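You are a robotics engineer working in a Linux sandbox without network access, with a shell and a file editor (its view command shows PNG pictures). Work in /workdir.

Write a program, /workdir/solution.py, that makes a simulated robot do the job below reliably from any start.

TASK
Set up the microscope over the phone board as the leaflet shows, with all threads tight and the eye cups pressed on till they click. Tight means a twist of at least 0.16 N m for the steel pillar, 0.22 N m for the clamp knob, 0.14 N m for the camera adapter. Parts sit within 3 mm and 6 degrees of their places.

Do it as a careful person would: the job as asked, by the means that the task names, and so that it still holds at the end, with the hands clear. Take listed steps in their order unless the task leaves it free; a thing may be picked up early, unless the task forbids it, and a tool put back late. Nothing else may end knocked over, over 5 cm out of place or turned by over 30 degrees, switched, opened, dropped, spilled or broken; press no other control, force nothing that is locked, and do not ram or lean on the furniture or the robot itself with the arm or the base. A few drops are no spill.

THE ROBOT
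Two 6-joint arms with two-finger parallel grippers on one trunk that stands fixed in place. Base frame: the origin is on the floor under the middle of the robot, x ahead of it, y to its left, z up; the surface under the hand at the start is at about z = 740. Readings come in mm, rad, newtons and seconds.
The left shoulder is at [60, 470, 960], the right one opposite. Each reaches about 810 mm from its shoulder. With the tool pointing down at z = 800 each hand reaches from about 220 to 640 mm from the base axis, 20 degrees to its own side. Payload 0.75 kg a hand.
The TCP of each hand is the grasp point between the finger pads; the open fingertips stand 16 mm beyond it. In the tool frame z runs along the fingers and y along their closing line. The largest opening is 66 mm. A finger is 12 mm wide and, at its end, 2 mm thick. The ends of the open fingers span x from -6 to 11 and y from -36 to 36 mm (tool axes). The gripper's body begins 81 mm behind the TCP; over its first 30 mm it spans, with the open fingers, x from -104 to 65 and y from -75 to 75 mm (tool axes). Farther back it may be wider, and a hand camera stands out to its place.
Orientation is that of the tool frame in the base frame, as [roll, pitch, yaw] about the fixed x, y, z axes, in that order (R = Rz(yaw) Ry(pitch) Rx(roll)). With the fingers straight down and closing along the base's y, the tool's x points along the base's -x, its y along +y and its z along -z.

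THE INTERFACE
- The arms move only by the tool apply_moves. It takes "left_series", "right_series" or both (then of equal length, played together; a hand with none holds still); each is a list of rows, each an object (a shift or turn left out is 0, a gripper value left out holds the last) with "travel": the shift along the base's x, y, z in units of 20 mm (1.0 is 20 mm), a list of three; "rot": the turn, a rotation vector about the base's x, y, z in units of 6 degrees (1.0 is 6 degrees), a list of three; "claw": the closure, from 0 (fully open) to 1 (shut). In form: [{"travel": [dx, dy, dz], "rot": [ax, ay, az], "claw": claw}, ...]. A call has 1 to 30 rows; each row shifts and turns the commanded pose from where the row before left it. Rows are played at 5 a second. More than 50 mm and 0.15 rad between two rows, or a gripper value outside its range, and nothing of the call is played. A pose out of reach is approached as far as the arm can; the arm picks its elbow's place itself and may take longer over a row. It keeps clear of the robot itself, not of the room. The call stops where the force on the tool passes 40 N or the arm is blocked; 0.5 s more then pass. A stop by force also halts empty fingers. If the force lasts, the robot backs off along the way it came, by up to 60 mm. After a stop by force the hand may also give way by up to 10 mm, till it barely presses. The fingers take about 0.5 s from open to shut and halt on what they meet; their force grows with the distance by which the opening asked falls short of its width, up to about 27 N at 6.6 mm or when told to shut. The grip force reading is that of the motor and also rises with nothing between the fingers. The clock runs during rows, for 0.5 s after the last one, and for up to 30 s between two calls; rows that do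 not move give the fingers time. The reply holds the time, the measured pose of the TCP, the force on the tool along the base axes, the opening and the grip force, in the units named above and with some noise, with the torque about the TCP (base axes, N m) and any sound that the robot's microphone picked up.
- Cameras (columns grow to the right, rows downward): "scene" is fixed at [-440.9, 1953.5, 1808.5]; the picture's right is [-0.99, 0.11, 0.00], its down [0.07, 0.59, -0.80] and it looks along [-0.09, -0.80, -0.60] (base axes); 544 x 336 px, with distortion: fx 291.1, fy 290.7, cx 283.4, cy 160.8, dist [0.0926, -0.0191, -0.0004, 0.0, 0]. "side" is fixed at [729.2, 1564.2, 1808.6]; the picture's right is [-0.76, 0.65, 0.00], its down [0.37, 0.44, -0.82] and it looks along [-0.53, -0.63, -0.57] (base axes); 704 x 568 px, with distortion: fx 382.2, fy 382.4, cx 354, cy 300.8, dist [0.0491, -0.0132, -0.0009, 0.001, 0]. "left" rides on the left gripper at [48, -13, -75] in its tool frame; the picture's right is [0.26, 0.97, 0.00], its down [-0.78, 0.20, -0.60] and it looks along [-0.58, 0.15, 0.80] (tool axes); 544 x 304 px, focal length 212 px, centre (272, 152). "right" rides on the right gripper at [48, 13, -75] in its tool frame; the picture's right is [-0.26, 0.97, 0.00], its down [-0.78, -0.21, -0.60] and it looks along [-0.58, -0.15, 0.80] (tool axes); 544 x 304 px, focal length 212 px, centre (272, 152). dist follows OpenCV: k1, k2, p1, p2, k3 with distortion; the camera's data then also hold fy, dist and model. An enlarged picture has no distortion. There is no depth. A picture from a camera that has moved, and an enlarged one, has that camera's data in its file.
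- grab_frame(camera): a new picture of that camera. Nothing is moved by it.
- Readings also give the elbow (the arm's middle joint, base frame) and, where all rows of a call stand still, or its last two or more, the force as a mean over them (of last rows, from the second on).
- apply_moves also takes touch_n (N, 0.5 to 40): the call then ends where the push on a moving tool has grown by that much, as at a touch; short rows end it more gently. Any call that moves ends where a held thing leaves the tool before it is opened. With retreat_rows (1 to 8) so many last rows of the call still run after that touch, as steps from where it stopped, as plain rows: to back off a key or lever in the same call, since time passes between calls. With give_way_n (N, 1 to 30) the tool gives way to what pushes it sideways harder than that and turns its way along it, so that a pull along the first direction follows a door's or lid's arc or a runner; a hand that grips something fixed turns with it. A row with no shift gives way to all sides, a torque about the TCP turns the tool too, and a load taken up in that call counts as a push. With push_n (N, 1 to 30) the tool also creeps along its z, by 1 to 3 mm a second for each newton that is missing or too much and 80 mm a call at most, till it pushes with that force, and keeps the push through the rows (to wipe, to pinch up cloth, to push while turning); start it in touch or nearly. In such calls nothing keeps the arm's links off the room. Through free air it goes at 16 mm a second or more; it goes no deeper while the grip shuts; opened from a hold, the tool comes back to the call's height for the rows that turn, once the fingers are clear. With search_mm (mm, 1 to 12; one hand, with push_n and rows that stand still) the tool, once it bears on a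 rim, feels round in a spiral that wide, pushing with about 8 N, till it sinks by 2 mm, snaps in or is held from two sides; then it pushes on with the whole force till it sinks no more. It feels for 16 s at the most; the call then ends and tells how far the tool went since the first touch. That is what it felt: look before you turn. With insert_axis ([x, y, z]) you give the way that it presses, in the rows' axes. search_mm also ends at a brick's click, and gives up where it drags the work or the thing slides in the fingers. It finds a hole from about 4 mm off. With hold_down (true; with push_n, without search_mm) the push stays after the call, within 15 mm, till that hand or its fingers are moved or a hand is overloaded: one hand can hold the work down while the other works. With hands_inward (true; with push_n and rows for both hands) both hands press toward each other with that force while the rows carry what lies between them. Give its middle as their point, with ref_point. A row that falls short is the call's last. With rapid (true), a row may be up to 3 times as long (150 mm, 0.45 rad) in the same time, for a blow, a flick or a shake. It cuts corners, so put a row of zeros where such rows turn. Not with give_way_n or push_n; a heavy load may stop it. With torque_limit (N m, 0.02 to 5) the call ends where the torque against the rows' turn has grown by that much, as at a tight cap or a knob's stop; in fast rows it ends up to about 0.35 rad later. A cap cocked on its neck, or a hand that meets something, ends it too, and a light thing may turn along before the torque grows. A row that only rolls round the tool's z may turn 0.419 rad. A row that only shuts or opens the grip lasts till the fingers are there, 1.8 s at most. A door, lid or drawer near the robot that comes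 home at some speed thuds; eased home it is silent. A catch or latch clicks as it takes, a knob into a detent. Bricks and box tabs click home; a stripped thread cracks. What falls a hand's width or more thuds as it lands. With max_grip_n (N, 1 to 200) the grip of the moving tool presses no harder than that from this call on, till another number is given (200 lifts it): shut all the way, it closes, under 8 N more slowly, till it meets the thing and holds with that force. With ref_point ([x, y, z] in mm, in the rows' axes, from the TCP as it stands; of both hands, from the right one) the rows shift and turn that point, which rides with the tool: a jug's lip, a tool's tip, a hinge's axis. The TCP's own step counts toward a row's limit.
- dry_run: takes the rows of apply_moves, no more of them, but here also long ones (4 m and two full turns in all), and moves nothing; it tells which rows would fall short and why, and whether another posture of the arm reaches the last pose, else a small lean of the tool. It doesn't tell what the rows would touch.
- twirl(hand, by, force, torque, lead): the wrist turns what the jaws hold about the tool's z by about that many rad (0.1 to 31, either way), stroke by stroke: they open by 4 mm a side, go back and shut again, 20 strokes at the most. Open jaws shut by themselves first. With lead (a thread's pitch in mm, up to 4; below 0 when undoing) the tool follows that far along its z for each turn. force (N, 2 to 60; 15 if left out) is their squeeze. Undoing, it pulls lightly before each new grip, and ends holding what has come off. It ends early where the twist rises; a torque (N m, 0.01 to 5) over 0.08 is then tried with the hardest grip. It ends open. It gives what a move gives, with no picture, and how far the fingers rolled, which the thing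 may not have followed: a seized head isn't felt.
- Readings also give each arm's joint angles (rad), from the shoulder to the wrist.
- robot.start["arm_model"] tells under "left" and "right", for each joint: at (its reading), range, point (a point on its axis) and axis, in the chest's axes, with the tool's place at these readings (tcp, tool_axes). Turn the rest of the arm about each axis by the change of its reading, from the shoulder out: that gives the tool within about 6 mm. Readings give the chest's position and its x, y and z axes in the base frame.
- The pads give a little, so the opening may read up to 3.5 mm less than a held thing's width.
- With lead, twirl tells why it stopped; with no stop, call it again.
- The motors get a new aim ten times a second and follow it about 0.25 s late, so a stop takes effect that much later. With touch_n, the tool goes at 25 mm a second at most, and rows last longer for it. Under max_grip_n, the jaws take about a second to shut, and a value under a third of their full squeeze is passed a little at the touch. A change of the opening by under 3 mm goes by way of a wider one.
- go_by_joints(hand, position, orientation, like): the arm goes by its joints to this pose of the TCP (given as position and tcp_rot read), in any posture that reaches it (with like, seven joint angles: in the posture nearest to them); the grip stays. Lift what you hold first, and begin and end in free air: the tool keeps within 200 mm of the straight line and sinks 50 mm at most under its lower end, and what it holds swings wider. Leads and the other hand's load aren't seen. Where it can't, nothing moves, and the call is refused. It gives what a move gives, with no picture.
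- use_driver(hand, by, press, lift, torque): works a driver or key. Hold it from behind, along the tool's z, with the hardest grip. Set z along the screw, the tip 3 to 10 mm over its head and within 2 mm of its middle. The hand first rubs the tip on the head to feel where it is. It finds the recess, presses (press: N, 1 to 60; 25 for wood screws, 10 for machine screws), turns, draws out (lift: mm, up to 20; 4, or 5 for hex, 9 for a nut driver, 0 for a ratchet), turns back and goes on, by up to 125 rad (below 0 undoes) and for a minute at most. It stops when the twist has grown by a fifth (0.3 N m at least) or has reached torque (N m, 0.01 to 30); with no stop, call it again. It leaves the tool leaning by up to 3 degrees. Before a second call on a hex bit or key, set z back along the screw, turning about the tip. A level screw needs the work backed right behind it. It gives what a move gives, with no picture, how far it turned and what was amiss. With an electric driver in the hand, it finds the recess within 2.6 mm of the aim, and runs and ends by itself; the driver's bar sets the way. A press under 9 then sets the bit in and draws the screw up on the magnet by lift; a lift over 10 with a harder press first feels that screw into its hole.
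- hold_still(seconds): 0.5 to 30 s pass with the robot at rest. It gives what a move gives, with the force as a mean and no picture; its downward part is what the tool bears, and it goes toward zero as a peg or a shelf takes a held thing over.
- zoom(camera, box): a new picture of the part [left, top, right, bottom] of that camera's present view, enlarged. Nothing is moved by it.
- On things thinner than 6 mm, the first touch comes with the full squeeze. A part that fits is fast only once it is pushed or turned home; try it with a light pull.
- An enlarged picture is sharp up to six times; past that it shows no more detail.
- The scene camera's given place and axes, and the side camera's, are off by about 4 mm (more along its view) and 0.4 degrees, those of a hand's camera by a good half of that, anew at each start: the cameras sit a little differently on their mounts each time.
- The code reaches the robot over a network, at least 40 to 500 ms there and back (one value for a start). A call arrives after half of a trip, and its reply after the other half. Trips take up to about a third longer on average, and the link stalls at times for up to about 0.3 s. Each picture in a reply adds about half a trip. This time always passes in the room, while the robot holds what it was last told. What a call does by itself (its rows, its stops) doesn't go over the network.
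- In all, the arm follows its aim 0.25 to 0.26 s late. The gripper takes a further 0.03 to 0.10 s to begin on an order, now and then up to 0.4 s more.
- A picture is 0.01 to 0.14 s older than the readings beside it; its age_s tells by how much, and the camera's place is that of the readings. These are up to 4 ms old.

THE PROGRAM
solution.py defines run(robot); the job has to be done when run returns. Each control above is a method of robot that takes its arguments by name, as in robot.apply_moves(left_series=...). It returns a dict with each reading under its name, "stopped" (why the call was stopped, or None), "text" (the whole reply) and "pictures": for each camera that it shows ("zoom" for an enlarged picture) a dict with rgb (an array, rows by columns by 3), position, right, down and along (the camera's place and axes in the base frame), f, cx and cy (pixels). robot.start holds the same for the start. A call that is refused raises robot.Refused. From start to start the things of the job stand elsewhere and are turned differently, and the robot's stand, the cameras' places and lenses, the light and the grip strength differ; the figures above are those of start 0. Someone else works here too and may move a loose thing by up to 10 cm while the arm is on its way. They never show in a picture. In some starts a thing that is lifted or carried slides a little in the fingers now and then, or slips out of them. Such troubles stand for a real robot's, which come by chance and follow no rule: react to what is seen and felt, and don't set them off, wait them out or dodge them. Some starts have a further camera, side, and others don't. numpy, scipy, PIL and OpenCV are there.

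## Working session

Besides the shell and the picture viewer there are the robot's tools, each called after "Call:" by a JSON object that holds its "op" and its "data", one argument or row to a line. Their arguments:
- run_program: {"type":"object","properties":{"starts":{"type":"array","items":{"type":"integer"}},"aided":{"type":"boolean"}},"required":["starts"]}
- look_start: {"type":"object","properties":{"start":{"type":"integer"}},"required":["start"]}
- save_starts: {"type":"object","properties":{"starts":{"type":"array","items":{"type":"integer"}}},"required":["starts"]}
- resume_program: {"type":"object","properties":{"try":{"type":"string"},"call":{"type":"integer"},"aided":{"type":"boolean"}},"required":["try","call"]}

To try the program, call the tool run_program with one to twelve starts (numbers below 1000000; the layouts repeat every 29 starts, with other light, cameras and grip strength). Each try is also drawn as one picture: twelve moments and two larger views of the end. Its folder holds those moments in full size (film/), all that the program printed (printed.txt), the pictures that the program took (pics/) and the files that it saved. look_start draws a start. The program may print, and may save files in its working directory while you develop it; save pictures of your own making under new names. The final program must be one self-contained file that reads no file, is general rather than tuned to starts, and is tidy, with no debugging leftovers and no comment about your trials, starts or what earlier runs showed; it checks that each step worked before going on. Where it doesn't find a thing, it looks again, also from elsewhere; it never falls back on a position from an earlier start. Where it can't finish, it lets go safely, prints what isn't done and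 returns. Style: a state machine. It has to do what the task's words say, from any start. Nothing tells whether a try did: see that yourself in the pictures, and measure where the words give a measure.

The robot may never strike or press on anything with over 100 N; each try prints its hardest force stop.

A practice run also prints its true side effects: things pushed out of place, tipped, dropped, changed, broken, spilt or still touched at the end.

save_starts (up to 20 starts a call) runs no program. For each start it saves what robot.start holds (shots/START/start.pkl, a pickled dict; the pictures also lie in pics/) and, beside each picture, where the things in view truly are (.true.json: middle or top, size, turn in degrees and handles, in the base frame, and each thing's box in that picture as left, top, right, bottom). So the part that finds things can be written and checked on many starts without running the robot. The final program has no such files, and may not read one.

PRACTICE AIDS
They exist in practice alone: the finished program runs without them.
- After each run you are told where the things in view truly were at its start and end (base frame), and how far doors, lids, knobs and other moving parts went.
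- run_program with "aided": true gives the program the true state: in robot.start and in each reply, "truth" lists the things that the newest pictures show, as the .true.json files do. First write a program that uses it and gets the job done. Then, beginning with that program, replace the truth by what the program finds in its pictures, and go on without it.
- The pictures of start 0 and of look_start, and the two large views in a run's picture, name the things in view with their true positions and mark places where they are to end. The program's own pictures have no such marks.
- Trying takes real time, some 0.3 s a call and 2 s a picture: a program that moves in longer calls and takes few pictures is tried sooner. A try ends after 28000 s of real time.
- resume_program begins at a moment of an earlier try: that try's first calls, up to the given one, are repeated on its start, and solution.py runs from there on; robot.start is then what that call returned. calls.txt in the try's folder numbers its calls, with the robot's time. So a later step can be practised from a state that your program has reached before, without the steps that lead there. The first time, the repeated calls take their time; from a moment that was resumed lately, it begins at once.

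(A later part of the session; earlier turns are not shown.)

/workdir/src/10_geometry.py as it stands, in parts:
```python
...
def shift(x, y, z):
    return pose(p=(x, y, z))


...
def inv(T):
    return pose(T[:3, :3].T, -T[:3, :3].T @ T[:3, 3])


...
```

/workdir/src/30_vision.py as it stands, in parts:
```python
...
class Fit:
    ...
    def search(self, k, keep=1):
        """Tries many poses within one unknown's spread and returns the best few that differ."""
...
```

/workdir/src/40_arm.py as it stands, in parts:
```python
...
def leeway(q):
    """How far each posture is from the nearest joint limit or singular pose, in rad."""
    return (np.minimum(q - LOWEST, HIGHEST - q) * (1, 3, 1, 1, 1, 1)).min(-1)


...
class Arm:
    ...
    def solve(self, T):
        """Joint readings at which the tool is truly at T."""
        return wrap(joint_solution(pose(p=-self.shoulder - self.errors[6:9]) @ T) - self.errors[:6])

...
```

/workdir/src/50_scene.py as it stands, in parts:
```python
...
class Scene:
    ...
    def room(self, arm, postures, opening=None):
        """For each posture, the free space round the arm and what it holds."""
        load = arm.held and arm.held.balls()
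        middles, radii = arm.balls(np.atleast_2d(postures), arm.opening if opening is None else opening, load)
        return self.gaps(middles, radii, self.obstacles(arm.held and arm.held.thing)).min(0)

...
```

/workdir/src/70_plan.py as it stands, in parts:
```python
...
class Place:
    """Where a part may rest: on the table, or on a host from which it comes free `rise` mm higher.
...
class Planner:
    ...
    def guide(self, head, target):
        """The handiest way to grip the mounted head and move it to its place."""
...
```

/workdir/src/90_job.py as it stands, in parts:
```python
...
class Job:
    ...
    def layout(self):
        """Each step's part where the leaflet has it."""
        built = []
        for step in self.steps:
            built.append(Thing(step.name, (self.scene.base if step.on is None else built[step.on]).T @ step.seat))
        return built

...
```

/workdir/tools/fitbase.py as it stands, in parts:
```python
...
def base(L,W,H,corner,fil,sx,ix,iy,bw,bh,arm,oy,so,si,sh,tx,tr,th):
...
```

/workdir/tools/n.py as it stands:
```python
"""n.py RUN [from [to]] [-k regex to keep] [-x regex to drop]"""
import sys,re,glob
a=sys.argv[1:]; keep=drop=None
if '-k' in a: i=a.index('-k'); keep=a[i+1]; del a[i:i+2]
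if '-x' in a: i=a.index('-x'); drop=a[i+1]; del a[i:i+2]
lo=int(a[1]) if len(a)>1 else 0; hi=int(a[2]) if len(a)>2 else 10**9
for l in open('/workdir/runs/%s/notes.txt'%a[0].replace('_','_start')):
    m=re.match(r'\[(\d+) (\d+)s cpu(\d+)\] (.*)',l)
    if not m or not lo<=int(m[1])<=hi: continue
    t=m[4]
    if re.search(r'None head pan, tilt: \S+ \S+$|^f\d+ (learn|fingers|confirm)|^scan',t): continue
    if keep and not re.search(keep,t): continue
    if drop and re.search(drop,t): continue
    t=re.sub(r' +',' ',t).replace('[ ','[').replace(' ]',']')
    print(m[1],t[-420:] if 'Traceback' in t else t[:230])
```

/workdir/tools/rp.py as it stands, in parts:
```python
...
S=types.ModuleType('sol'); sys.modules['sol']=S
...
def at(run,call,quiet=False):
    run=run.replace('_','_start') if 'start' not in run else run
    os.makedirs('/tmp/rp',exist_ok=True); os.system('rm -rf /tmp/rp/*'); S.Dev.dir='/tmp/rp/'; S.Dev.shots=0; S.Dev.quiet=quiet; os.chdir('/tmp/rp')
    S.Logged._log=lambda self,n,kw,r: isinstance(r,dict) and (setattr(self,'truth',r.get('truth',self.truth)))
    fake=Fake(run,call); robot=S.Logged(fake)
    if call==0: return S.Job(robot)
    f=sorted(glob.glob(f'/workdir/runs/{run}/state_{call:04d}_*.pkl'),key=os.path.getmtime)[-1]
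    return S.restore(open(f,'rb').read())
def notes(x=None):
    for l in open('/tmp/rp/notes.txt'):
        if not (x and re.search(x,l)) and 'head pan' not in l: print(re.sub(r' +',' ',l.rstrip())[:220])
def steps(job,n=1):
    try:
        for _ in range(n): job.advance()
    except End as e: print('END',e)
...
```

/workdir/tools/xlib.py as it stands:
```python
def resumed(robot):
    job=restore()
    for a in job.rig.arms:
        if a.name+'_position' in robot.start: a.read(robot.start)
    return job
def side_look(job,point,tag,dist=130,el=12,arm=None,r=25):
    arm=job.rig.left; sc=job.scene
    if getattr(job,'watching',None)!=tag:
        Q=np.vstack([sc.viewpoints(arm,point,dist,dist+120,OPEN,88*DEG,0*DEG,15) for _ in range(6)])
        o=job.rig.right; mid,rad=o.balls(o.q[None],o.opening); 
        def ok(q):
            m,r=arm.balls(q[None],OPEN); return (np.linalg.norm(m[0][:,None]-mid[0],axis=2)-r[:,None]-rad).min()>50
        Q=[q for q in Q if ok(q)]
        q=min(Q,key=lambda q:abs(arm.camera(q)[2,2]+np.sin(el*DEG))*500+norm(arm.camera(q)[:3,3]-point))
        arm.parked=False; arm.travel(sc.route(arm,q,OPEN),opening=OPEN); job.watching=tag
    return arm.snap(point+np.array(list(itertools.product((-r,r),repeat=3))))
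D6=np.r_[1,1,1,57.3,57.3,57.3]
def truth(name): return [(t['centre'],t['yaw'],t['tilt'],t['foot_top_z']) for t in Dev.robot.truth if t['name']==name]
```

```bash
cd /workdir; python3 tools/n.py 034_18 197 325 -x 'STATE|close|scan|REPLY apply_moves None|REPLY go_by_joints None|lifted' | cut -c1-150; python3 tools/n.py 034_18 995 1200 -k 'align|ALIGN|CHECK|press|try|TROUBLE' | cut -c1-150
```

```text
197 f068 stand spot lamp 0.82 0.86 of 84 arm [0.31 0.18 1.64 0.06 -0.06 0.01] play [-0.12 -1.02 0.94 -0.43 0.56 -0.45] swivel []
197 CHECK spot lamp [-0.12 -1.02 0.94 -0.43 0.56 -0.45] [([453.0, -176.0, 798.0], 91.0, 0, [758.0, 839.0])]
197 plan spot lamp right tilt -55 hold 8 total 29.76 pick 10.33 put 5.80 stop 78 [444.46 -50.84 758.]
201 f069 table spot lamp 0.82 [-1.71 5.38 -2.01 1.15 1.19 2.87]
206 REPLY apply_moves stopped in row 1 (right hand): the force on the tool passed its limit at 40 N (the readings are from after the stop); the comman
206 TROUBLE take the right arm was stopped: stopped in row 1 (right hand): the force on the tool passed its limit at 40 N (the readings are from after
220 found spot lamp [410.82 -522.1 746.46] 1516.28 0.82
220 plan spot lamp right tilt -90 hold 16 total 29.16 pick 1.55 put 1.93 stop 156 [284.65 2.63 745.2]
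223 f072 table spot lamp 0.86 [1.09 2.79 -1. 3.24 0.32 3.46]
231 f073 hand spot lamp 1 0 0.85 [0.43 0.34 -0.4 -2.09 -0.32 -0.65] open 12.60
231 sights [0 0 0 0 0 0 0]
235 f074 hand spot lamp 1 0 0.80 [-0.21 -0.35 0.08 -0.7 0.23 -0.41] open 12.70
240 f075 table spot lamp 0.84 [-0.25 -0.78 -0.38 0.72 0.58 -0.22]
240 plan spot lamp left tilt 70 hold 54 total 17.53 pick 1.24 put 2.41 stop 64 [444.46 -50.84 758.]
246 f076 table spot lamp 0.87 [-0.59 -1.08 1.24 1.82 -0.03 1.75]
254 f077 hand spot lamp 1 0 0.35 [0.02 0.78 3.91 1.16 0.02 -0.11] open 12.80
254 f078 hand spot lamp 3 0 0.52 [1.3 8.12 5.37 26.72 -1.72 -0.29] open 12.80
254 f079 hand spot lamp 3 18 0.59 [0.09 14.02 4.35 29.12 -0.14 -0.23] open 12.80
254 sights [0. 0. 2.36 0. 0. 0. 0.]
258 f080 hand spot lamp 1 0 0.69 [-0.55 1.37 -0.43 0.54 0.86 -1.21] open 12.80
258 f081 stand base 0.12 0.76 of 5 arm [-0.8 -0.87 0.69 -0.11 0.04 -0.17] play [-0.02 -0.02 0.04 -0.01 0.01 -0.] swivel []
258 TROUBLE hover the spot lamp sits badly in the hand
261 f082 stand base 0.78 0.75 of 94 arm [0.17 -0.07 0.48 0.02 -0.01 0.03] play [0.63 -0.84 0.03 0.01 0. 0.26] swivel []
261 f083 stand base 0.78 0.75 of 94 arm [0.07 0.01 0.49 0.02 -0.01 0.01] play [0.01 -0.02 0.03 0.01 0. 0.01] swivel []
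261 sights [0 0 0 0 0 0 0]
264 f084 hand spot lamp 1 0 0.64 [-0. 1.74 -0.26 4.31 0.07 -0.36] open 12.70
264 f085 hand spot lamp 3 0 0.65 [-0.03 1.88 -0.27 4.52 0.13 -0.3] open 12.70
269 f086 table spot lamp 0.76 [-0.28 -5.99 1.64 -3.11 1.21 4.32]
269 plan spot lamp left tilt -55 hold 13 total 19.56 pick 3.07 put 2.38 stop 65 [444.48 -52.34 758.]
273 f087 table spot lamp 0.79 [-0.32 3.48 -0.93 1.72 0.18 -1.45]
283 f088 hand spot lamp 1 0 0.84 [1.75 0.11 1.15 0.16 -2.8 1.12] open 13.20
283 sights [113.58 96.37 90.24 0. 74.51 89.57 0.]
287 f089 hand spot lamp 1 0 0.82 [-0.05 0.37 -0.01 0.59 0.09 0.8] open 13.10
287 f090 stand base 0.85 0.82 of 122 arm [-0.12 1.07 -0.02 0.03 0.08 0.04] play [-0. 0.04 0. -0.01 0.02 0.] swivel []
290 try 0 [0. 0.] [0.89 0.55 18.97]
291  feed 0.00 [-0.59 0.1 14.76] [-0.13 0.14 0.16] [-1.8 1.6 1.8] 13.00
292  feed 0.00 [-0.42 -0.19 14.17] [-0.13 0.13 0.04] [-6. 3.9 3.] 13.00
293  feed 3.50 [-0.25 -0.48 10.07] [-0.2 0.04 0.2] [2.6 -3.8 1.9] 13.00
294  feed 3.50 [-0.07 -0.36 1.17] [-0.06 0.21 0.1] [-4.2 4.5 7.1] 13.00
295  feed 3.50 [-0.03 -0.15 1.17] [-0.04 0.15 0.1] [-4.3 4. 7.5] 13.00
298 f091 stand spot lamp 0.75 0.73 of 89 arm [0.44 -0.05 0.32 0.05 0.14 -0.07] play [0.21 1.12 1.2 0.73 2.28 0.97] swivel []
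298 CHECK spot lamp [0.21 1.12 1.2 0.73 2.28 0.97] [([453.0, -176.0, 798.0], 91.0, 0, [758.0, 839.0])]
298 plan spot lamp right tilt -55 hold 44 total 5.52 pick 3.72 put 0.58 stop 0 [444.87 -51.67 758.]
303 f092 stand spot lamp 0.83 0.89 of 89 arm [0.28 0.75 1.81 0.1 -0.01 -0.15] play [-0.25 1.01 1.37 0.61 2.72 -0.29] swivel []
311 f093 hand spot lamp 1 0 0.80 [0.16 0.24 0.23 0.53 -0.34 -0.02] open 12.50
311 sights [140.77 123.64 123.25 117.34 0. 0. 0.]
315 f094 hand spot lamp 1 0 0.82 [-0.21 -0.01 -0.15 0.08 0.17 0.24] open 12.50
315 f095 stand base 0.87 0.87 of 125 arm [-1.52 0.44 1.28 -0.16 0.18 -0.03] play [-0.05 0.03 0.07 -0.03 0.03 0.] swivel []
318 try 0 [0. 0.] [0.16 -0.66 16.86]
319  feed 0.00 [-0.57 0.52 15.33] [-0.12 -0.01 -0.17] [-1.3 -4.3 3.4] 12.50
320  feed 3.50 [0.13 0.7 9.98] [-0.17 0.25 -0.11] [3. 1.1 1.9] 12.50
321  feed 3.50 [0.29 0.48 1.52] [-0.11 -0.19 0.14] [-2.7 -4.9 8.5] 12.50
322  feed 3.50 [0.01 0.19 1.51] [-0.08 -0.13 0.14] [-1.7 -4.9 9.1] 12.50
325 f096 stand spot lamp 0.84 0.89 of 82 arm [0.34 -0.38 1.37 -0.19 -0.3 -0.06] play [-0.38 -0.62 1.12 -0.65 0.79 1.23] swivel []
325 CHECK spot lamp [-0.38 -0.62 1.12 -0.65 0.79 1.23] [([453.0, -176.0, 798.0], 90.0, 0, [758.0, 839.0])]
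325 plan steel pillar right tilt 33 hold 0 total 1.00 pick 0.02 put 0.76 stop 0 [533.73 -117.13 758.]
999 CHECK camera adapter [-0.38 0.15 0.66 -0.03 0.31 0.] [([463.0, -116.0, 979.0], 21.0, 0, [962.0, 996.0])]
999 STATE align camera adapter
1008  align 0.00 [0.14 2.43 0.28] [0.3 -0.3 -0.47] [5. 6.7 1.3]
1009  align -1.50 [0.33 1.02 0.04] [0.12 -0.19 -0.17] [4. 7.6 2.4]
1010  align -2.22 [-0.09 -0.66 0.03] [-0.07 -0.02 0.01] [2.9 6.1 0.4]
1011  align 0.46 [0.6 0.07 0.03] [-0.13 -0.01 -0.1] [-1.7 -2.1 3.3]
1013 TROUBLE align there is no free way for the right arm
1036 try 0 [0. 0.] [0.33 0.75 22.94]
1044 CHECK blue camera [-0.54 0.06 0.57 -0.19 0.22 -0.] [([464.0, -116.0, 1003.0], 157.0, 0, [976.0, 1030.0])]
1062 try 0 [0. 0.] [0.27 -1.12 25.34]
1070 CHECK eyepiece [-0.76 0.36 -0.52 0.44 0.16 0.] [([408.0, -87.0, 973.0], 76.0, 35, [941.0, 1004.0])]
1091 try 0 [0. 0.] [-0.25 0.63 23.46]
1100 CHECK eyepiece [-0.4 0.75 -1.13 -0.02 -0.06 0.] [([407.0, -87.0, 973.0], 76.0, 35, [941.0, 1004.0])]
1116 try 0 [0. 0.] [0.45 -0.64 8.33]
1122 STATE press eye cup
1128 CHECK eye cup [-0.14 -0.1 -0.18 0.16 0.05 0.] [([260.0, -260.0, 748.0], 50.0, 0, [740.0, 756.0])]
1147 try 0 [0. 0.] [0.83 -0.02 8.63]
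1150 STATE press eye cup
1156 CHECK eye cup [-0.05 0.02 -0.59 -0.06 0.17 -0.] [([391.0, -88.0, 995.0], -8.0, 35, [976.0, 1013.0])]
1156 STATE align eye cup
1168  align 0.00 [0.25 -1.1 -0.07] [-0.04 -0.07 0.55] [6.3 1.4 0.5]
1169  align 0.77 [0.48 -0.48 -0.09] [-0.02 -0.11 0.33] [6.9 1.3 0.1]
1170  align 1.10 [0.28 -0.05 0.] [-0.03 -0.1 0.21] [6.7 0.6 -0.3]
1175 ALIGNED 1.63 [-0.63 -0.6 0.71] [([491.0, -116.0, 898.0], -90.0, 0, [877.0, 918.0])] [([441.0, -116.0, 914.0], -90.0, 0, [850.0, 979.0])]
```

```bash
cd /workdir; cat src/60_survey.py; sed -n '1,116p' src/10_geometry.py | grep -n "^def \|^[A-Z]" 
```

```text
# --------------------------------------------------------------------------
# Finding things on the table
# --------------------------------------------------------------------------

def resting(name, lies, turns):
    """The ways a thing may stand, with its middle over the origin."""
    poses = [turn_z(a * DEG) @ T for T in lies for a in turns]
    return np.array([shift(*-apply(T, SHAPES[name].middle)[:2], 0) @ T for T in poses])


HALF, FULL = range(0, 180, 12), range(0, 360, 12)
LYING = [shift(0, 0, 5.2) @ turn_x(side * 87 * DEG) for side in (1, -1)]
RESTS = {name: resting(name, *ways) for name, ways in {
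    **{name: ([EYE], [0]) for name in SHAPES},
    "stage mat": ([EYE], HALF), "board rest": ([EYE], HALF), "lamp holder": ([EYE], HALF),
    "phone board": ([shift(0, 0, 12)], FULL), "spot lamp": (LYING, FULL),
    "focus arm": ([EYE], FULL), "microscope head": ([EYE], FULL), "leaflet": ([EYE], range(-21, 22, 3)),
}.items()}
LOPSIDED = ("phone board", "spot lamp", "focus arm", "microscope head")
ROUND = [name for name, poses in RESTS.items() if len(poses) == 1 and name != "base"]


def table_grid(step, low=(150, -760), high=(880, 520)):
    x, y = np.meshgrid(np.arange(low[0], high[0], step), np.arange(low[1], high[1], step), indexing="ij")
    return np.stack([x, y, np.full(x.shape, TABLE)], -1)


def looseness(thing, across, spin):
    """An unknown for a thing that rests on the table, turning about its middle."""
    lean = 5.0 if thing.name == "spot lamp" else 0.6
    spin = 0.01 if thing.name in ROUND else spin
    return Unknown(pose(p=thing.middle), spread(across, 0.7 + lean / 2, lean, spin), [thing])


class Search:
    """Explains the colours in some pictures by things that stand on the table."""

    STEP = 6

    def __init__(self, pictures, known, low=None):
        self.pictures, self.known, self.refuted = pictures, [], []
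        self.cells = table_grid(self.STEP)
        views, bare = self.votes([picture.odds for picture in pictures])
        self.seen, self.bare = views > 0, bare > 0
        self.low = self.table_edges() if low is None else low
        self.busy = cv2.dilate((bare < 0.55 * views).astype(np.uint8), np.ones((5, 5))) > 0
        self.odds = []
        for picture in pictures:
            rays, eye = picture.rays(2), picture.T[:3, 3]
            ground = eye + rays * ((TABLE - eye[2]) / np.minimum(rays[..., 2:], -1e-3))
            self.odds.append(picture.odds * np.pad((ground[..., :2] > self.low).all(-1) & (ground[..., 0] < 1100), 1))
        for thing in known:
            self.explain(thing)

    def votes(self, odds):
        """For each cell, how many pictures show it, and how many show it as bare table."""
        views, bare = np.zeros((2,) + self.cells.shape[:2])
        for picture, planes in zip(self.pictures, odds):
            local = apply(inv(picture.T), self.cells)
            pixels = picture.project(local)
            table = picture.sample(planes[-1], pixels / 2 + 0.75)[..., 0]
            seen = picture.inside(pixels) & (local[..., 2] > 20) & (table != 0)
            views, bare = views + seen, bare + seen * (table > 0)
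        return views, bare

    def table_edges(self):
        """The x and the y from which on the cells are mostly bare."""
        lines = self.cells[:, 0, 0], self.cells[0, :, 1]
        shares = [self.bare.sum(k) / (self.seen.sum(k) + 3) for k in (1, 0)]
        firsts = [np.argmax(np.convolve(share > 0.5, np.ones(5), "valid") > 4.5) for share in shares]
        return np.array([line[first] for line, first in zip(lines, firsts)])

    def strange(self):
        """The cells that are neither bare nor explained."""
        views, bare = self.votes(self.odds)
        return cv2.morphologyEx(((views > 0) & (bare == 0)).astype(np.uint8), cv2.MORPH_OPEN, np.ones((3, 3)))

    def blocks(self):
        """The wall beside the table, and low blocks over whatever else lies on it."""
        found = [block((-200, self.low[1] - 200, 0), (1200, self.low[1] + 3, 1600))]
        for x, y, wide, high, area in cv2.connectedComponentsWithStats(self.strange())[2][1:]:
            if area * self.STEP ** 2 > 2500 and area > 0.4 * wide * high:
                found.append(block(self.cells[y, x], self.cells[y + high - 1, x + wide - 1] + 45 * UP))
        return found

    def explain(self, thing):
        """Takes the thing's pixels out of the evidence for others."""
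        self.known.append(thing)
        self.bare |= self.seen & (thing.shape.distance(apply(inv(thing.T), self.cells + 6 * UP)) < 8)
        for picture, odds in zip(self.pictures, self.odds):
            eye = apply(inv(thing.T), picture.T[:3, 3])
            rays = picture.rays(2) @ thing.T[:3, :3]
            covered = thing.shape.hides(eye, eye + 1500 * rays.reshape(-1, 3), 1.5).reshape(rays.shape[:2])
            odds[:, 1:-1, 1:-1] *= ~covered

    def score(self, name, poses):
        total, middles = np.zeros(len(poses)), poses[:, :3, :3] @ SHAPES[name].middle + poses[:, :3, 3]
        for picture, odds in zip(self.pictures, self.odds):
            local = apply(inv(picture.T), middles)
            border = -picture.f * SHAPES[name].size / np.maximum(local[:, 2:], 20)
            near = np.flatnonzero((local[:, 2] > 20) & picture.inside(picture.project(local), border))
            for part in np.array_split(near, len(near) // 2000 + 1):
                total[part] += picture.likeness(SHAPES[name], poses[part], odds)
        return total

    def openness(self, radius):
        """For each cell, the share of bare table in a ring round it."""
        steps = np.arange(-15, 16) * self.STEP
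        ring = (abs(np.hypot(steps, steps[:, None]) - radius - 10) < 8).astype(np.float32)
        bare, seen = (cv2.filter2D(cells.astype(np.float32), -1, ring) for cells in (self.bare, self.seen))
        return np.clip(bare / (seen + 1), 0, 1)

    def candidates(self, name, where, count):
        """The best places for one kind of thing."""
        usable = np.zeros(self.busy.shape, bool)
        every = int(SHAPES[name].size / 90 + 1.4)
        usable[::every, ::every] = True
        for place in [place for kind, place in self.refuted if kind == name]:
            usable &= np.linalg.norm(self.cells[..., :2] - place, axis=-1) > 20
        usable &= self.cells[..., 0] > 600 if name == "leaflet" else self.seen if name in ROUND else self.busy
        usable &= where(self.cells) & (self.cells[..., :2] > self.low + 5).all(-1)
        alone = self.openness(min(SHAPES[name].size, 70))[usable] ** (3 * (name != "leaflet"))
        places, alone = self.cells[usable][alone > 0.02], alone[alone > 0.02]
        poses = np.repeat(RESTS[name][None], len(places), 0)
        poses[..., :3, 3] += places[:, None]
        scores = self.score(name, poses.reshape(-1, 4, 4)).reshape(poses.shape[:2]) * alone[:, None]
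        found = []
        for _ in range(count):
            if not scores.size or scores.max() <= 0:
                break
            place = places[scores.max(1).argmax()]
            near = np.linalg.norm(places - place, axis=1) < max(25, 0.6 * SHAPES[name].size)
            for _ in range(1 + (name in LOPSIDED)):
                i, j = np.unravel_index((scores * near[:, None]).argmax(), scores.shape)
                found.append((name, self.polish(name, poses[i, j]), place[:2]))
                scores[np.ix_(near, RESTS[name][:, :3, 1:3].reshape(-1, 6) @ poses[i, j, :3, 1:3].ravel() > 1.5)] = 0
            scores[near] = 0
        return found

    def polish(self, name, T):
        rng, middle = np.random.default_rng(0), pose(p=apply(T, SHAPES[name].middle))
        for size in (1.0, 0.4):
            steps = rng.normal(size=(60, 6)) * size * (3.5, 3.5, 0, 0, 0, 0 if name in ROUND else 0.08)
            poses = np.concatenate([[T], middle @ nudges(steps) @ inv(middle) @ T])
            T = poses[self.score(name, poses).argmax()]
        return T

    def confirm(self, name, T):
        """Fits the edges; returns the thing and the share of its edges that are there."""
        thing = Thing(name, T)
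        evidence = np.array([p.likeness(thing.shape, T[None], odds)[0] for p, odds in zip(self.pictures, self.odds)])
        pictures = [self.pictures[k] for k in np.argsort(-evidence)[:2] if evidence[k] > 0.1 * evidence.max()]
        unknowns = [looseness(thing, max(3.0, thing.shape.size / 25), 5.0)]
        unknowns += [Unknown(p.T, spread(0.7, 0.7, 0.15, 0.15), [p]) for p in pictures[1:]]
        fit = Fit(pictures, [thing], unknowns, self.known)
        fit.run(2)
        note("confirm", name, thing.T[:3, 3], fit.share(thing), fit=fit)  # DEV
        for unknown in unknowns[1:]:
            unknown.place(unknown.start)
        return thing, fit.share(thing)

    def find(self, names, where, least):
        """Those of the named things of whose edges the pictures show the `least` share; big ones first."""
        missing, found = list(names), []
        for size in (150, 60, 0, 0, 0, 0, 0):
            kinds = [name for name in dict.fromkeys(missing) if SHAPES[name].size > size]
            options = [o for name in kinds for o in self.candidates(name, where, 2 + missing.count(name))]
            checked = {}
            while options:
                weights = [self.score(name, T[None])[0] * checked.get(id(T), (None, 0.9))[1] ** 2
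                           for name, T, _ in options]
                name, T, place = options[int(np.argmax(weights))]
                if max(weights) < 40:
                    break
                if id(T) not in checked:
                    checked[id(T)] = self.confirm(name, T)
                    if checked[id(T)][1] > least:
                        continue
                thing, share = checked[id(T)]
                if share > least and not any(self.overlap(thing, other) for other in self.known):
                    note("found", name, thing.T[:3, 3], max(weights), share)  # DEV
                    found += [thing] + [Thing("board rest", thing.T @ shift(0, 0, -12))] * (name == "phone board")
                    for each in found[-1 - (name == "phone board"):]:
                        self.explain(each)
                    missing.remove(name)
                options = [o for o in options if o[0] in missing and o[1] is not T]
                self.refuted.append((name, place))
        return found

    @staticmethod
    def overlap(thing, other):
        inner = apply(inv(other.T) @ thing.T, thing.shape.patches[:, :3] - thing.shape.patches[:, 3:6])
        return (other.shape.distance(inner) < 0).mean() > 0.15
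16:DEG = np.pi / 180
17:EYE = np.eye(4)
18:UP = np.array([0.0, 0.0, 1.0])
19:TABLE = 740.0
22:def unit(v):
27:def norm(v):
31:def wrap(angle):
35:def rotation(vector):
39:def rotvec(R):
43:def pose(R=None, p=(0, 0, 0)):
51:def shift(x, y, z):
55:def turn_x(a):
60:def turn_y(a):
65:def turn_z(a):
70:def inv(T):
74:def apply(T, points):
78:def nudge(delta):
82:def nudges(deltas):
88:def offset(A, B):
94:def adjoint(T):
101:def between(A, B, t):
106:def angle_between(a, b):
110:def heading(T):
114:def spread(across, along, tilt, spin):
```

```bash
cd /workdir; sed -n '150,383p' src/30_vision.py; grep -n "def \|^class " src/20_shape.py
```

```text
                plane = (strength * np.cos(angle - k * np.pi / BINS) ** 12).astype(np.float32)
                near = np.minimum(cv2.GaussianBlur(plane, (0, 0), 1.3) * 3.3, 1)
                planes.append(near - 0.6 * cv2.GaussianBlur(near, (0, 0), 5))
            self._fields[scale] = np.array(planes)
        return self._fields[scale]

    def crossings(self, pixels, normals, reach):
        """The edges met along each normal: their distances and how clear they are."""
        s = np.arange(-reach - 1, reach + 2, dtype=float)
        tangents = normals[:, ::-1] * (1, -1)
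        grid = (pixels[:, None, None] + s[:, None, None] * normals[:, None, None]
                + np.arange(-3, 4, 1.5)[:, None] * tangents[:, None, None])
        gx, gy = (self.sample(slope, grid).mean(2) for slope in self.relief[:2])
        nx, ny = normals[:, 0, None, None], normals[:, 1, None, None]
        across = np.sqrt(((gx * nx + gy * ny) ** 2).mean(2))
        along = ((gx * ny - gy * nx) ** 2).mean(2)[:, 1:-1]
        a, b, c = across[:, :-2], across[:, 1:-1], across[:, 2:]
        peak = (b >= a) & (b > c) & self.inside(grid[:, 1:-1, 2], 1)
        place = s[1:-1] + np.clip(0.5 * (c - a) / np.maximum(2 * b - a - c, 1e-6), -0.5, 0.5)
        power = b * self.sample(self.relief[2], grid[:, 1:-1, 2])[..., 0]
        clear = peak * power ** 3 / (power ** 3 + 2.6 ** 3) * (b ** 2 / (b ** 2 + 4 * along + 1e-9)) ** 2
        clear *= 0.6 + 0.4 * power / (power + 12)
        best = np.argsort(-clear, axis=1)[:, :5]
        return np.take_along_axis(place, best, 1), np.take_along_axis(clear, best, 1)

    def in_sight(self, points, bodies, own):
        """Which points (base frame) no body hides from the camera."""
        eye = self.T[:3, 3]
        free = np.ones(len(points), bool)
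        rays = unit(points - eye)
        for body in list(bodies) + [Body(b.shape, self.T @ b.T, b.margin) for b in self.blockers]:
            to = body.middle - eye
            near = free & (to @ to - np.maximum(rays @ to, 0) ** 2 < (body.shape.size + 3) ** 2)
            if near.any():
                back = inv(body.T)
                margin = 0.0 if body is own else body.margin
                free[near] = ~body.shape.hides(apply(back, eye), apply(back, points[near]), margin)
        return free

    def outline(self, body, bodies):
        """The body's visible edge points: camera-frame points, pixels, normals, weights."""
        T = inv(self.T) @ body.T
        p, t, w, out, index = body.shape.outline(inv(T)[:3, 3])
        x = apply(T, p)
        pixels = self.project(x)
        keep = (x[:, 2] > 15) & self.inside(pixels, 4)
        keep[keep] = self.in_sight(apply(body.T, p[keep]), bodies, body)
        x, pixels = x[keep], pixels[keep]
        along = self.project(x + t[keep] @ T[:3, :3].T) - pixels
        length = np.linalg.norm(along, axis=1)
        w = w[keep] * np.minimum(length * body.shape.step / 6, 1)
        return x, pixels, unit(along[:, ::-1] * (1, -1)), w, index[keep]


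class Body:
    """A shape at a pose."""

    def __init__(self, shape, T, margin=0.0):
        self.shape, self.T, self.margin = shape, T, margin

    @property
    def middle(self):
        return apply(self.T, self.shape.middle)

    def corners(self, margin=0.0):
        return apply(self.T, list(itertools.product(*zip(self.shape.low - margin, self.shape.high + margin))))


class Unknown:
    """A pose that a fit may change, with the bodies, cameras and other unknowns that ride on it."""

    def __init__(self, T, cov, riders):
        self.T, self.start, self.info = T, T, np.linalg.inv(cov)
        self.cov, self.riders, self.children = cov, riders, []

    def place(self, T):
        move, self.T = T @ np.linalg.inv(self.T), T
        for rider in self.riders + self.children:
            rider.T = move @ rider.T
        for child in self.children:
            child.start = move @ child.start

    def carries(self, thing):
        return thing in self.riders


class Fit:
    """Moves the unknown poses till the bodies' edges lie on the pictures' edges."""

    def __init__(self, pictures, bodies, unknowns, others=()):
        self.pictures, self.bodies, self.unknowns = pictures, bodies, unknowns
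        self.solids = list(bodies) + [b for b in others if not any(b is a for a in bodies)]
        self.support = {}

    def traces(self, only=None):
        """For each body in each picture: its edge points and how their pixels follow the unknowns."""
        for picture, body in itertools.product(self.pictures, self.bodies):
            signs = [u.carries(body) - u.carries(picture) for u in self.unknowns]
            if not any(signs) or (only is not None and not signs[only]):
                continue
            x, pixels, normals, weights, index = picture.outline(body, self.solids)
            if len(x) < 3:
                continue
            lens = np.zeros((len(x), 2, 3))
            lens[:, 0, 0] = lens[:, 1, 1] = picture.f / x[:, 2]
            lens[:, :, 2] = -picture.f * x[:, :2] / x[:, 2:] ** 2
            flow = np.zeros((len(x), 2, 6 * len(signs)))
            for k, (unknown, sign) in enumerate(zip(self.unknowns, signs)):
                if sign:
                    T = inv(picture.T) @ unknown.T
                    rows = lens @ T[:3, :3]
                    local = apply(inv(T), x)[:, None]
                    flow[:, :, 6 * k:6 * k + 6] = sign * np.concatenate([rows, np.cross(local, rows)], 2)
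            yield picture, body, pixels, normals, weights, flow, index

    def glance(self, k, rounds=10):
        """Brings a very unsure pose near by the colours alone."""
        unknown, rng = self.unknowns[k], np.random.default_rng(0)
        root, mean, scatter = np.linalg.cholesky(unknown.cov), np.zeros(6), 1.7 * np.eye(6)
        for _ in range(rounds):
            z = rng.multivariate_normal(mean, scatter, 1200)
            moves = unknown.T @ nudges(z @ root.T) @ inv(unknown.T)
            score = np.zeros(len(z))
            for picture, body in itertools.product(self.pictures, self.bodies):
                if unknown.carries(body) != unknown.carries(picture):
                    way = moves if unknown.carries(body) else np.linalg.inv(moves)
                    score += picture.likeness(body.shape, way @ body.T)
            best = z[np.argsort(0.002 * abs(score.max()) * (z ** 2).sum(1) - score)[:60]]
            mean, scatter = best.mean(0), 1.5 * np.cov(best.T) + 1e-5 * np.eye(6)
        unknown.place(unknown.T @ nudge(root @ mean))
        unknown.cov = root @ (4 * scatter + 0.003 * np.eye(6)) @ root.T

    def search(self, k, keep=1):
        """Tries many poses within one unknown's spread and returns the best few that differ."""
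        unknown, rng = self.unknowns[k], np.random.default_rng(0)
        traces = [(p, px, n, w, flow[:, :, 6 * k:6 * k + 6]) for p, _, px, n, w, flow, _ in self.traces(k)]
        if not traces:
            return [unknown.T]
        every = max(1, sum(len(t[1]) for t in traces) // 220)
        traces = [(p, px[::every], n[::every], w[::every], flow[::every]) for p, px, n, w, flow in traces]
        root = np.linalg.cholesky(unknown.cov)
        across = np.vstack([np.einsum("nk,nkj->nj", n, flow) for _, _, n, _, flow in traces]) @ root
        _, gain, axes = np.linalg.svd(across / np.sqrt(len(across)), full_matrices=False)
        if gain[0] < 0.8:
            return [unknown.T]

        def score(z, scale):
            total = -0.012 * np.maximum((z ** 2).sum(1) - 6, 0) * sum(t[3].sum() for t in traces) / 6
            delta = (z @ axes @ root.T).astype(np.float32)
            for picture, pixels, normals, weights, flow in traces:
                field = picture.field(scale)
                moved = pixels[..., None].astype(np.float32) + flow.astype(np.float32) @ delta.T
                u, v = ((moved + 0.5) / scale).astype(int).transpose(1, 0, 2)
                bins = np.round(np.arctan2(normals[:, 1], normals[:, 0]) / np.pi * BINS).astype(int) % BINS
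                there = (u >= 0) & (v >= 0) & (u < field.shape[2]) & (v < field.shape[1])
                total += weights @ (field[bins[:, None], v * there, u * there] * there)
            return total

        scale = next(s for s in (1, 2, 3, 4, 6) if s == 6 or np.prod(np.maximum(gain * 2.2 / s, 1)) < 2500)
        z = rng.normal(size=(3000, len(gain))) * np.where(gain > 0.7 * scale, 1.25, 0.3)
        z[0] = 0
        while True:
            for size in (1.2, 0.6):
                z = self.distinct(z, score(z, scale), gain / scale, 8)
                step = np.minimum(size * scale / gain, 0.7)
                z = np.vstack([z, np.repeat(z, 70, 0) + rng.normal(size=(70 * len(z), len(gain))) * step])
            if scale == 1:
                break
            scale //= 2
        z = self.distinct(z, score(z, 1), gain / 1.5, keep)
        return [unknown.T @ nudge(root @ axes.T @ row) for row in z]

    @staticmethod
    def distinct(z, scores, gain, count):
        z, chosen = z[np.argsort(-scores)], []
        while len(z) and len(chosen) < count:
            chosen.append(z[0])
            z = z[np.linalg.norm((z - z[0]) * gain, axis=1) > 1.5]
        return np.array(chosen)

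    def refine(self, widths=(3.0, 1.8, 1.1, 0.8)):
        """Gauss-Newton on softly chosen edges; returns the evidence for the result."""
        size = 6 * len(self.unknowns)
        prior = block_diag(*[u.info for u in self.unknowns])
        for width in widths:
            self.rows = []
            for picture, body, pixels, normals, weights, flow, index in self.traces():
                places, clear = picture.crossings(pixels, normals, int(2.5 * width + 2))
                self.rows.append((picture, body, np.einsum("nk,nkj->nj", normals, flow), places, clear, weights,
                                  pixels, normals, index))
            self.support = {}
            if not self.rows:
                return -np.inf
            J, places, clear, weights = (np.concatenate([r[k] for r in self.rows]) for k in (2, 3, 4, 5))
            away = np.concatenate([offset(u.start, u.T) for u in self.unknowns])
            delta = np.zeros(size)
            for _ in range(5):
                gaps = places - (J @ delta)[:, None]
                match = clear * np.exp(-0.5 * (gaps / width) ** 2)
                found = match.sum(1)
                trust = weights * found / (found + 0.25) * 0.25 / width ** 2
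                gap = (match * gaps).sum(1) / (found + 1e-9)
                seen = (J.T * trust) @ J
                delta += np.linalg.solve(seen + prior, J.T @ (trust * gap) - prior @ (away + delta))
            for k, unknown in enumerate(self.unknowns):
                unknown.place(unknown.T @ nudge(delta[6 * k:6 * k + 6]))
        self.cov, self.seen = np.linalg.inv(seen + prior), seen
        hit = np.minimum((clear * np.exp(-0.5 * (gaps / 1.2) ** 2)).max(1) / 0.7, 1)
        ends = np.cumsum([len(r[5]) for r in self.rows])
        for row, hits in zip(self.rows, np.split(hit, ends[:-1])):
            got, total = self.support.get(id(row[1]), (0.0, 0.0))
            self.support[id(row[1])] = (got + hits @ row[5], total + row[5].sum())
        away = away + delta
        self.surprise = float(np.sqrt(away @ prior @ away))
        return float((hit - 0.3) @ weights) - 0.5 * self.surprise ** 2

    def run(self, tries=3):
        """Searches each unknown in turn, then refines all of them together."""
        best = -np.inf
        for k, unknown in enumerate(self.unknowns):
            before, results = [u.T for u in self.unknowns], []
            for T in self.search(k, tries):
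                for u, old in zip(self.unknowns, before):
                    u.place(old)
                unknown.place(T)
                alone = Fit(self.pictures, self.bodies, [unknown], self.solids)
                results.append((alone.refine((2.5, 1.2)), unknown.T))
            unknown.place(max(results, key=lambda r: r[0])[1])
        return max(best, self.refine((1.8, 1.1, 0.8)))

    def share(self, *bodies):
        """The share of the bodies' expected edges that the pictures show."""
        got, total = np.sum([self.support.get(id(body), (0.0, 0.0)) for body in bodies], axis=0)
        return got / (total + 3)
12:class Solid:
15:    def __init__(self, frame, planes=None, corners=None, tube=None, skin=0.25):
24:    def distance(self, points):
37:    def hides(self, eye, points, margin):
64:class Shape:
65:    def __init__(self, step=1.5):
68:    def edge(self, frame, points, tangent, n1, n2, radius, kind, weight):
76:    def paint(self, frame, points, normal, colour, area):
82:    def stations(self, length, step=None, inset=0.0):
86:    def circle(self, radius, step=None):
91:    def line(self, frame, a, b, n1, n2, radius=0.0, kind=SHARP, weight=1.0):
96:    def lathe(self, steps, frame=EYE, bore=0.0, floor=None, weight=1.0, foot=0.4):
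140:    def mark(self, frame, radius, z, colour=None, weight=1.0):
150:    def box(self, low, high, colour, frame=EYE, corner=0.0, fillet=0.0, weight=1.0, foot=0.4, hidden=()):
186:    def hull(self, corners, colour, frame=EYE, fillet=0.0, weight=0.0):
206:    def done(self):
219:    def distance(self, points):
222:    def hides(self, eye, points, margin=0.0):
232:    def outline(self, eye):
```

```bash
cd /workdir; cat > /tmp/a.py <<'E'
from rp import *
job=at('034_14',989); sc=job.scene; arm=job.rig.right
head=job.steps[9]
place=S.Place(S.inv(sc.base.T)@job.layout()[9].T,sc.base)
leg=job.planner.guide(head.thing,place)
T=head.thing.T@leg.pick@leg.hold.T
print(arm.opening,leg.hold.opening,sc.room(arm,arm.goal,66))
for d in (0,20,45,60,80,100,130):
    q=arm.solve(T@S.shift(0,0,-d)); q2=arm.solve(S.shift(0,0,d)@T@S.shift(0,0,-45)); print(d,sc.room(arm,q,66),S.leeway(q).round(2),q, '| up',sc.room(arm,q2,66),S.leeway(q2).round(2))
print(arm.goal)
E
tools/py /tmp/a.py; sed -n '206,251p' src/20_shape.py; sed -n '76,81p' src/20_shape.py
```

```text
48.0 66.0 [41.27]
0 [2.49] 0.67 [ 0.74  0.51  1.27 -0.26  1.28  1.05] | up [16.94] 0.55
20 [5.5] 0.62 [ 0.75  0.49  1.24 -0.26  1.33  1.05] | up [18.14] 0.49
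45 [16.94] 0.55 [ 0.76  0.46  1.19 -0.26  1.4   1.05] | up [24.56] 0.4
60 [18.42] 0.51 [ 0.76  0.45  1.16 -0.25  1.44  1.04] | up [35.77] 0.35
80 [20.27] 0.45 [ 0.77  0.45  1.11 -0.25  1.5   1.04] | up [50.] 0.28
100 [32.81] 0.38 [ 0.78  0.44  1.05 -0.25  1.57  1.04] | up [50.] 0.19
130 [50.] 0.28 [ 0.79  0.44  0.95 -0.26  1.67  1.03] | up [50.] 0.04
[ 0.5   0.49  1.11 -0.01  1.55 -1.81]
    def done(self):
        self.edges = np.vstack(self._edges) if self._edges else np.zeros((0, 15))
        skin = np.vstack(self._skin)
        lifted = skin[:, :3] + 0.4 * skin[:, 3:6]
        self.skin = skin[self.distance(lifted) > 0]
        areas = np.cumsum(self.skin[:, 7])
        self.patches = self.skin[np.searchsorted(areas, (np.arange(200) + 0.5) / 200 * areas[-1])]
        self.patches[:, 7] = areas[-1] / 200
        self.low, self.high = skin[:, :3].min(0), skin[:, :3].max(0)
        self.middle = (self.low + self.high) / 2
        self.size = np.linalg.norm(skin[:, :3] - self.middle, axis=1).max() + 2
        return self

    def distance(self, points):
        return np.min([s.distance(points) for s in self.solids], axis=0)

    def hides(self, eye, points, margin=0.0):
        hidden = np.zeros(len(points), bool)
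        rays = unit(points - eye)
        for s in self.solids:
            to = s.middle - eye
            near = ~hidden & (to @ to - (rays @ to) ** 2 < (s.size + margin) ** 2)
            if near.any():
                hidden[near] = s.hides(eye, points[near], margin)
        return hidden

    def outline(self, eye):
        """Points, tangents and weights of the edges that face an eye (all in the shape's axes),
        and the way that each leads out of the body's silhouette (zero on inner edges)."""
        axis = self.edges[self.edges[:, 13] == AXIS]
        flipped = axis * np.r_[1, 1, 1, -1, -1, -1, np.ones(9)]
        rows = np.vstack([self.edges, flipped])
        p, t, n1, n2, radius, kind = rows[:, :3], rows[:, 3:6], rows[:, 6:9], rows[:, 9:12], rows[:, 12], rows[:, 13]
        view = p - eye
        flat = view - t * (view * t).sum(1, keepdims=True)
        reach = np.linalg.norm(flat, axis=1)
        side = unit(np.cross(t, flat))
        side *= np.where((kind != AXIS) & ((side * (n1 + n2)).sum(1) < 0), -1, 1)[:, None]
        sine = np.minimum(radius / np.maximum(reach, 1e-6), 0.99)[:, None]
        points = p + radius[:, None] * (side * np.sqrt(1 - sine ** 2) - unit(flat) * sine)
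        view = unit(points - eye)
        f1, f2 = -(view * n1).sum(1), -(view * n2).sum(1)
        rim = (kind == AXIS) | ((f1 * f2 < 0) & (kind != HOLLOW))
        crease = (np.minimum(f1, f2) > 0.06) & ((kind == SHARP) | (kind == HOLLOW))
        keep = (rim | crease) & (reach > 0.25 * np.linalg.norm(p - eye, axis=1))
        return points[keep], t[keep], rows[keep, 14], (side * rim[:, None])[keep], np.flatnonzero(keep)
    def paint(self, frame, points, normal, colour, area):
        points = np.atleast_2d(points)
        ones = np.ones((len(points), 1))
        self._skin.append(np.hstack([apply(frame, points), (normal * ones) @ frame[:3, :3].T, colour * ones,
                                     area / len(points) * ones]))
```

```bash
cd /workdir; cat > tools/checks.py <<'E'
"""checks.py GLOB: statistics of the CHECK lines"""
import re,sys,glob,numpy as np,collections
np.set_printoptions(precision=2,suppress=True,linewidth=170)
D=collections.defaultdict(list)
for g in sys.argv[1:]:
  for f in glob.glob(f'/workdir/runs/{g}/notes.txt'):
    for l in open(f):
        m=re.search(r'CHECK ([a-z ]+) \[([^\]]*)\]',l)
        if m: D[m.group(1)].append([float(x) for x in m.group(2).split()])
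for k,v in D.items():
    v=np.array(v); print('%-16s'%k,len(v),'mean',v.mean(0),'sd',v.std(0),'max',abs(v).max(0))
E
python3 tools/checks.py '034*' '033*'; python3 tools/n.py 034_14 -k 'piece' | awk 'NR%1==0' | grep -v "rise -\?0.0[0-9]" | cut -c1-100 | head -60
```

```text
stage mat        4 mean [ 0.15  0.17  0.21  0.15  0.   -0.02] sd [0.05 0.35 0.2  0.36 0.15 0.07] max [0.22 0.7  0.44 0.71 0.26 0.1 ]
phone board      4 mean [-0.14 -0.05 -0.17 -0.4  -0.15  0.04] sd [0.39 0.25 0.29 0.51 0.14 0.2 ] max [0.48 0.46 0.43 1.13 0.32 0.3 ]
spot lamp        10 mean [-0.14  0.05  0.77  0.26  0.61  0.43] sd [0.28 0.85 0.32 0.59 0.6  0.54] max [0.6  1.35 1.2  1.15 2.28 1.23]
steel pillar     3 mean [ 0.13  0.17  0.28 -0.07  0.3   0.  ] sd [0.16 0.32 0.4  0.27 0.24 0.  ] max [0.35 0.52 0.69 0.37 0.54 0.  ]
red collar       3 mean [0.17 0.11 0.16 0.07 0.01 0.  ] sd [0.09 0.1  0.49 0.08 0.06 0.  ] max [0.24 0.22 0.79 0.18 0.08 0.  ]
focus arm        2 mean [-0.24  0.23  0.57  0.56 -0.15 -0.11] sd [0.11 0.17 0.87 0.03 0.05 0.05] max [0.36 0.4  1.44 0.59 0.2  0.16]
brass washer     2 mean [-0.47 -0.36 -0.21 -0.13 -0.68  0.  ] sd [0.11 0.04 0.03 0.04 0.1  0.  ] max [0.59 0.4  0.24 0.17 0.77 0.  ]
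clamp knob       2 mean [-0.29  0.38 -0.02  0.08  0.81  0.  ] sd [0.05 0.02 0.07 0.1  0.54 0.  ] max [0.35 0.39 0.09 0.18 1.34 0.  ]
microscope head  2 mean [ 0.54  0.07  0.1   0.14 -0.47 -0.7 ] sd [0.13 0.16 0.06 0.1  0.06 0.48] max [0.66 0.24 0.16 0.24 0.53 1.19]
camera adapter   3 mean [-0.15 -0.09  0.82 -0.07  0.4   0.  ] sd [0.31 0.33 0.21 0.03 0.16 0.  ] max [0.38 0.56 1.12 0.11 0.62 0.  ]
blue camera      3 mean [-0.36  0.06 -0.3  -0.13  0.41  0.  ] sd [0.17 0.07 0.66 0.05 0.16 0.  ] max [0.54 0.15 1.02 0.19 0.62 0.  ]
eyepiece         6 mean [-0.45  0.86 -1.29  0.37  0.09  0.  ] sd [0.54 0.37 0.46 0.23 0.21 0.  ] max [1.23 1.5  1.87 0.64 0.4  0.  ]
eye cup          4 mean [-0.07 -0.01 -0.64  0.15  0.04  0.  ] sd [0.05 0.1  0.36 0.13 0.13 0.  ] max [0.14 0.14 1.2  0.27 0.17 0.  ]
104 found eyepiece [525.6 -377.06 739.83] 1129.90 0.76
104 found eyepiece [396.76 -435.54 739.64] 1073.63 0.72
453  piece 1459 at -165 twist 0.38 rise 0.26 [1.08 -1.53 -0.43] 27.30
462  piece 1470 at 9 twist 0.57 rise 0.47 [-0.01 0.95 -0.61] 27.40
463  piece 1481 at -2 twist 0.42 rise 0.32 [-0.3 2.99 -0.82] 27.30
707  piece 402 at -72 twist 0.02 rise -0.13 [1.61 0.08 -0.14] 38.10
845  piece 2166 at -23 twist 0.28 rise 0.16 [0.5 0.05 -0.22] 37.90
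846  piece 2177 at -34 twist 0.29 rise 0.17 [0.52 -0.24 -0.37] 38.10
847  piece 2188 at -45 twist 0.32 rise 0.21 [0.76 0.05 -0.44] 38.10
848  piece 2199 at -56 twist 0.35 rise 0.24 [0.81 -0.17 -0.39] 38.10
850  piece 2239 at -96 twist 0.37 rise 0.24 [0.52 -0.44 -0.06] 38.00
851  piece 2249 at -106 twist 0.47 rise 0.32 [0.38 -0.44 -0.38] 38.00
852  piece 2259 at -116 twist 0.68 rise 0.53 [0.69 -0.44 -0.15] 38.00
981  piece 1101 at 23 twist 0.61 rise 0.54 [-0.44 1.25 0.06] 28.00
982  piece 1112 at 12 twist 0.42 rise 0.35 [-0.94 4.61 0.05] 29.10
983  piece 1123 at 2 twist 0.27 rise 0.20 [-0.09 3.56 -0.05] 29.00
1049 plan eyepiece right tilt 0 hold 2 total 0.58 pick 0.06 put 0.52 stop 0 [420.22 -132.47 953.43]
1049 STATE take eyepiece
1052 f219 table eyepiece 0.75 [0.36 1.35 0.07 0.22 0.15 0.]
1060 f220 hand eyepiece 1 0 0.77 [-0.58 -0.41 0.7 -0.33 0.56 0.] open 28.70
1060 STATE hover eyepiece
1064 f221 hand eyepiece 1 0 0.78 [0.28 0.01 -0.1 0.02 -0.2 0.] open 28.70
1064 STATE put eyepiece
1076 STATE release eyepiece
1078 STATE check eyepiece
1079 f223 stand eyepiece 0.75 0.71 of 101 arm [-0.01 0.18 -0.49 -0.06 -0.01 -0.12] play [-1.23 1.18 
1079 CHECK eyepiece [-1.23 1.18 -1.87 0.63 0.2 0.] [([397.0, -438.0, 765.0], -95.0, 0, [740.0, 790.0
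1079 STATE plan eyepiece
1079 plan eyepiece right tilt 0 hold 2 total 0.70 pick 0.13 put 0.56 stop 0 [419.65 -194.44 953.43]
1079 STATE take eyepiece
1082 f224 table eyepiece 0.77 [1.18 0.99 0.72 0.05 0.16 0.]
1091 f225 hand eyepiece 1 0 0.75 [0.87 -0.21 0.47 -0.08 -0.05 0.] open 28.90
1091 STATE hover eyepiece
1094 f226 hand eyepiece 1 0 0.69 [0.22 -0.25 -0. -0.47 -0.14 0.] open 28.90
1094 STATE put eyepiece
1105 STATE release eyepiece
1107 STATE check eyepiece
1108 f228 stand eyepiece 0.71 0.72 of 106 arm [-0.44 0.04 -0.62 -0.08 0.07 0.13] play [0.07 1.5 -1.8
1108 CHECK eyepiece [0.07 1.5 -1.83 0.64 0.11 0.] [([406.0, -197.0, 973.0], -26.0, 35, [941.0, 1004.
1108 STATE plan eyepiece
1124 f232 stand eyepiece 0.61 0.72 of 86 arm [-0.28 -0.13 -0.45 -0.11 0.08 0.06] play [-0.28 0.01 -0
1151 f239 stand eyepiece 0.63 0.73 of 93 arm [-0.53 -0.5 -0. -0.14 0.1 0.02] play [-0.3 0.08 -0.16 0
```

```bash
cd /workdir; ls runs/034_start14 | grep -v "^f[0-9]\|^state" | head -20; head -c 600 runs/034_start14/printed.txt; sed -n 1,16p src/10_geometry.py; sed -n 108,116p src/10_geometry.py; cat tools/ed.py; cat tools/res.sh tools/body_f.py; cat build.py
```

```text
calls.pkl
calls.txt
film
film.png
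md5.pkl
moves.pkl
notes.txt
pics
printed.txt
solution.py
survey0104.pkl
survey0487.pkl
In the state 'take': the red collar is not where it was.
In the state 'hover': the steel pillar is not where it was.
In the state 'hover': the steel pillar is not where it was.
In the state 'align': there is no free way for the right arm.
In the state 'align': there is no free way for the right arm.
In the state 'align': there is no free way for the right arm.
import contextlib
import functools
import itertools
from collections import Counter

import cv2
import numpy as np
from scipy.linalg import block_diag
from scipy.spatial import ConvexHull
from scipy.spatial.transform import Rotation

# --------------------------------------------------------------------------
# Poses (4 x 4, mm) and small pose changes (shift, rotation vector)
# --------------------------------------------------------------------------

DEG = np.pi / 180


def heading(T):
    return float(np.arctan2(T[1, 0], T[0, 0]))


def spread(across, along, tilt, spin):
    """Covariance of a pose: mm across and along its z, degrees of tilt and spin."""
    return np.diag(np.array([across, across, along, tilt * DEG, tilt * DEG, spin * DEG]) ** 2)
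def sub(f,a,b,n=1):
    import glob
    f=glob.glob(f'/workdir/src/{f}*')[0] if not f.startswith('/') else f
    s=open(f).read(); assert a in s,(f,a); open(f,'w').write(s.replace(a,b,n))
#!/bin/bash
# res.sh RUN CALL 'lambda job: ...' [body]
f=$(ls -t /workdir/runs/$1/state_$(printf %04d $2)_*.pkl | head -1)
python3 - "$3" "${4:-/workdir/tools/body_r.py}" <<'PY'
import sys
open('/tmp/body.py','w').write(open(sys.argv[2]).read().replace('%STOP%',sys.argv[1]))
PY
cd /workdir; echo $f; python3 build.py dev /tmp/body.py $f
def refresh(job):
    for s,n in zip(job.steps,leaflet()): s.rise,s.fastening=n.rise,n.fastening
    if job.leg and job.leg.target.host: job.leg.target=job.place_of(job.step)
    job.alignments=0
STOP_AT = %STOP%
def main(robot):
    job=resumed(robot); refresh(job)
    while job.state:
        checkpoint(job, job.state)
        note("STATE", job.state, job.step and job.step.name)
        if STOP_AT(job): break
        job.advance()
"""build.py final | build.py dev BODY.py [state.pkl]"""
import sys,glob,re,base64,zlib
src=''.join(open(f).read() for f in sorted(glob.glob('/workdir/src/*.py')))
if sys.argv[1]=='final':
    out=''.join(l for l in src.splitlines(True) if not l.rstrip().endswith('# DEV'))
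else:
    out=src+'\n\n'+open('/workdir/tools/harness.py').read()
    if len(sys.argv)>3: out+='\nSTATE=%r\n'%base64.b64encode(zlib.compress(open(sys.argv[3],'rb').read())).decode()
    out+='\n'+open('/workdir/tools/xlib.py').read()+open(sys.argv[2]).read()
compile(out,'solution.py','exec'); open('/workdir/solution.py','w').write(out); print(len(out.splitlines()),'lines')
```

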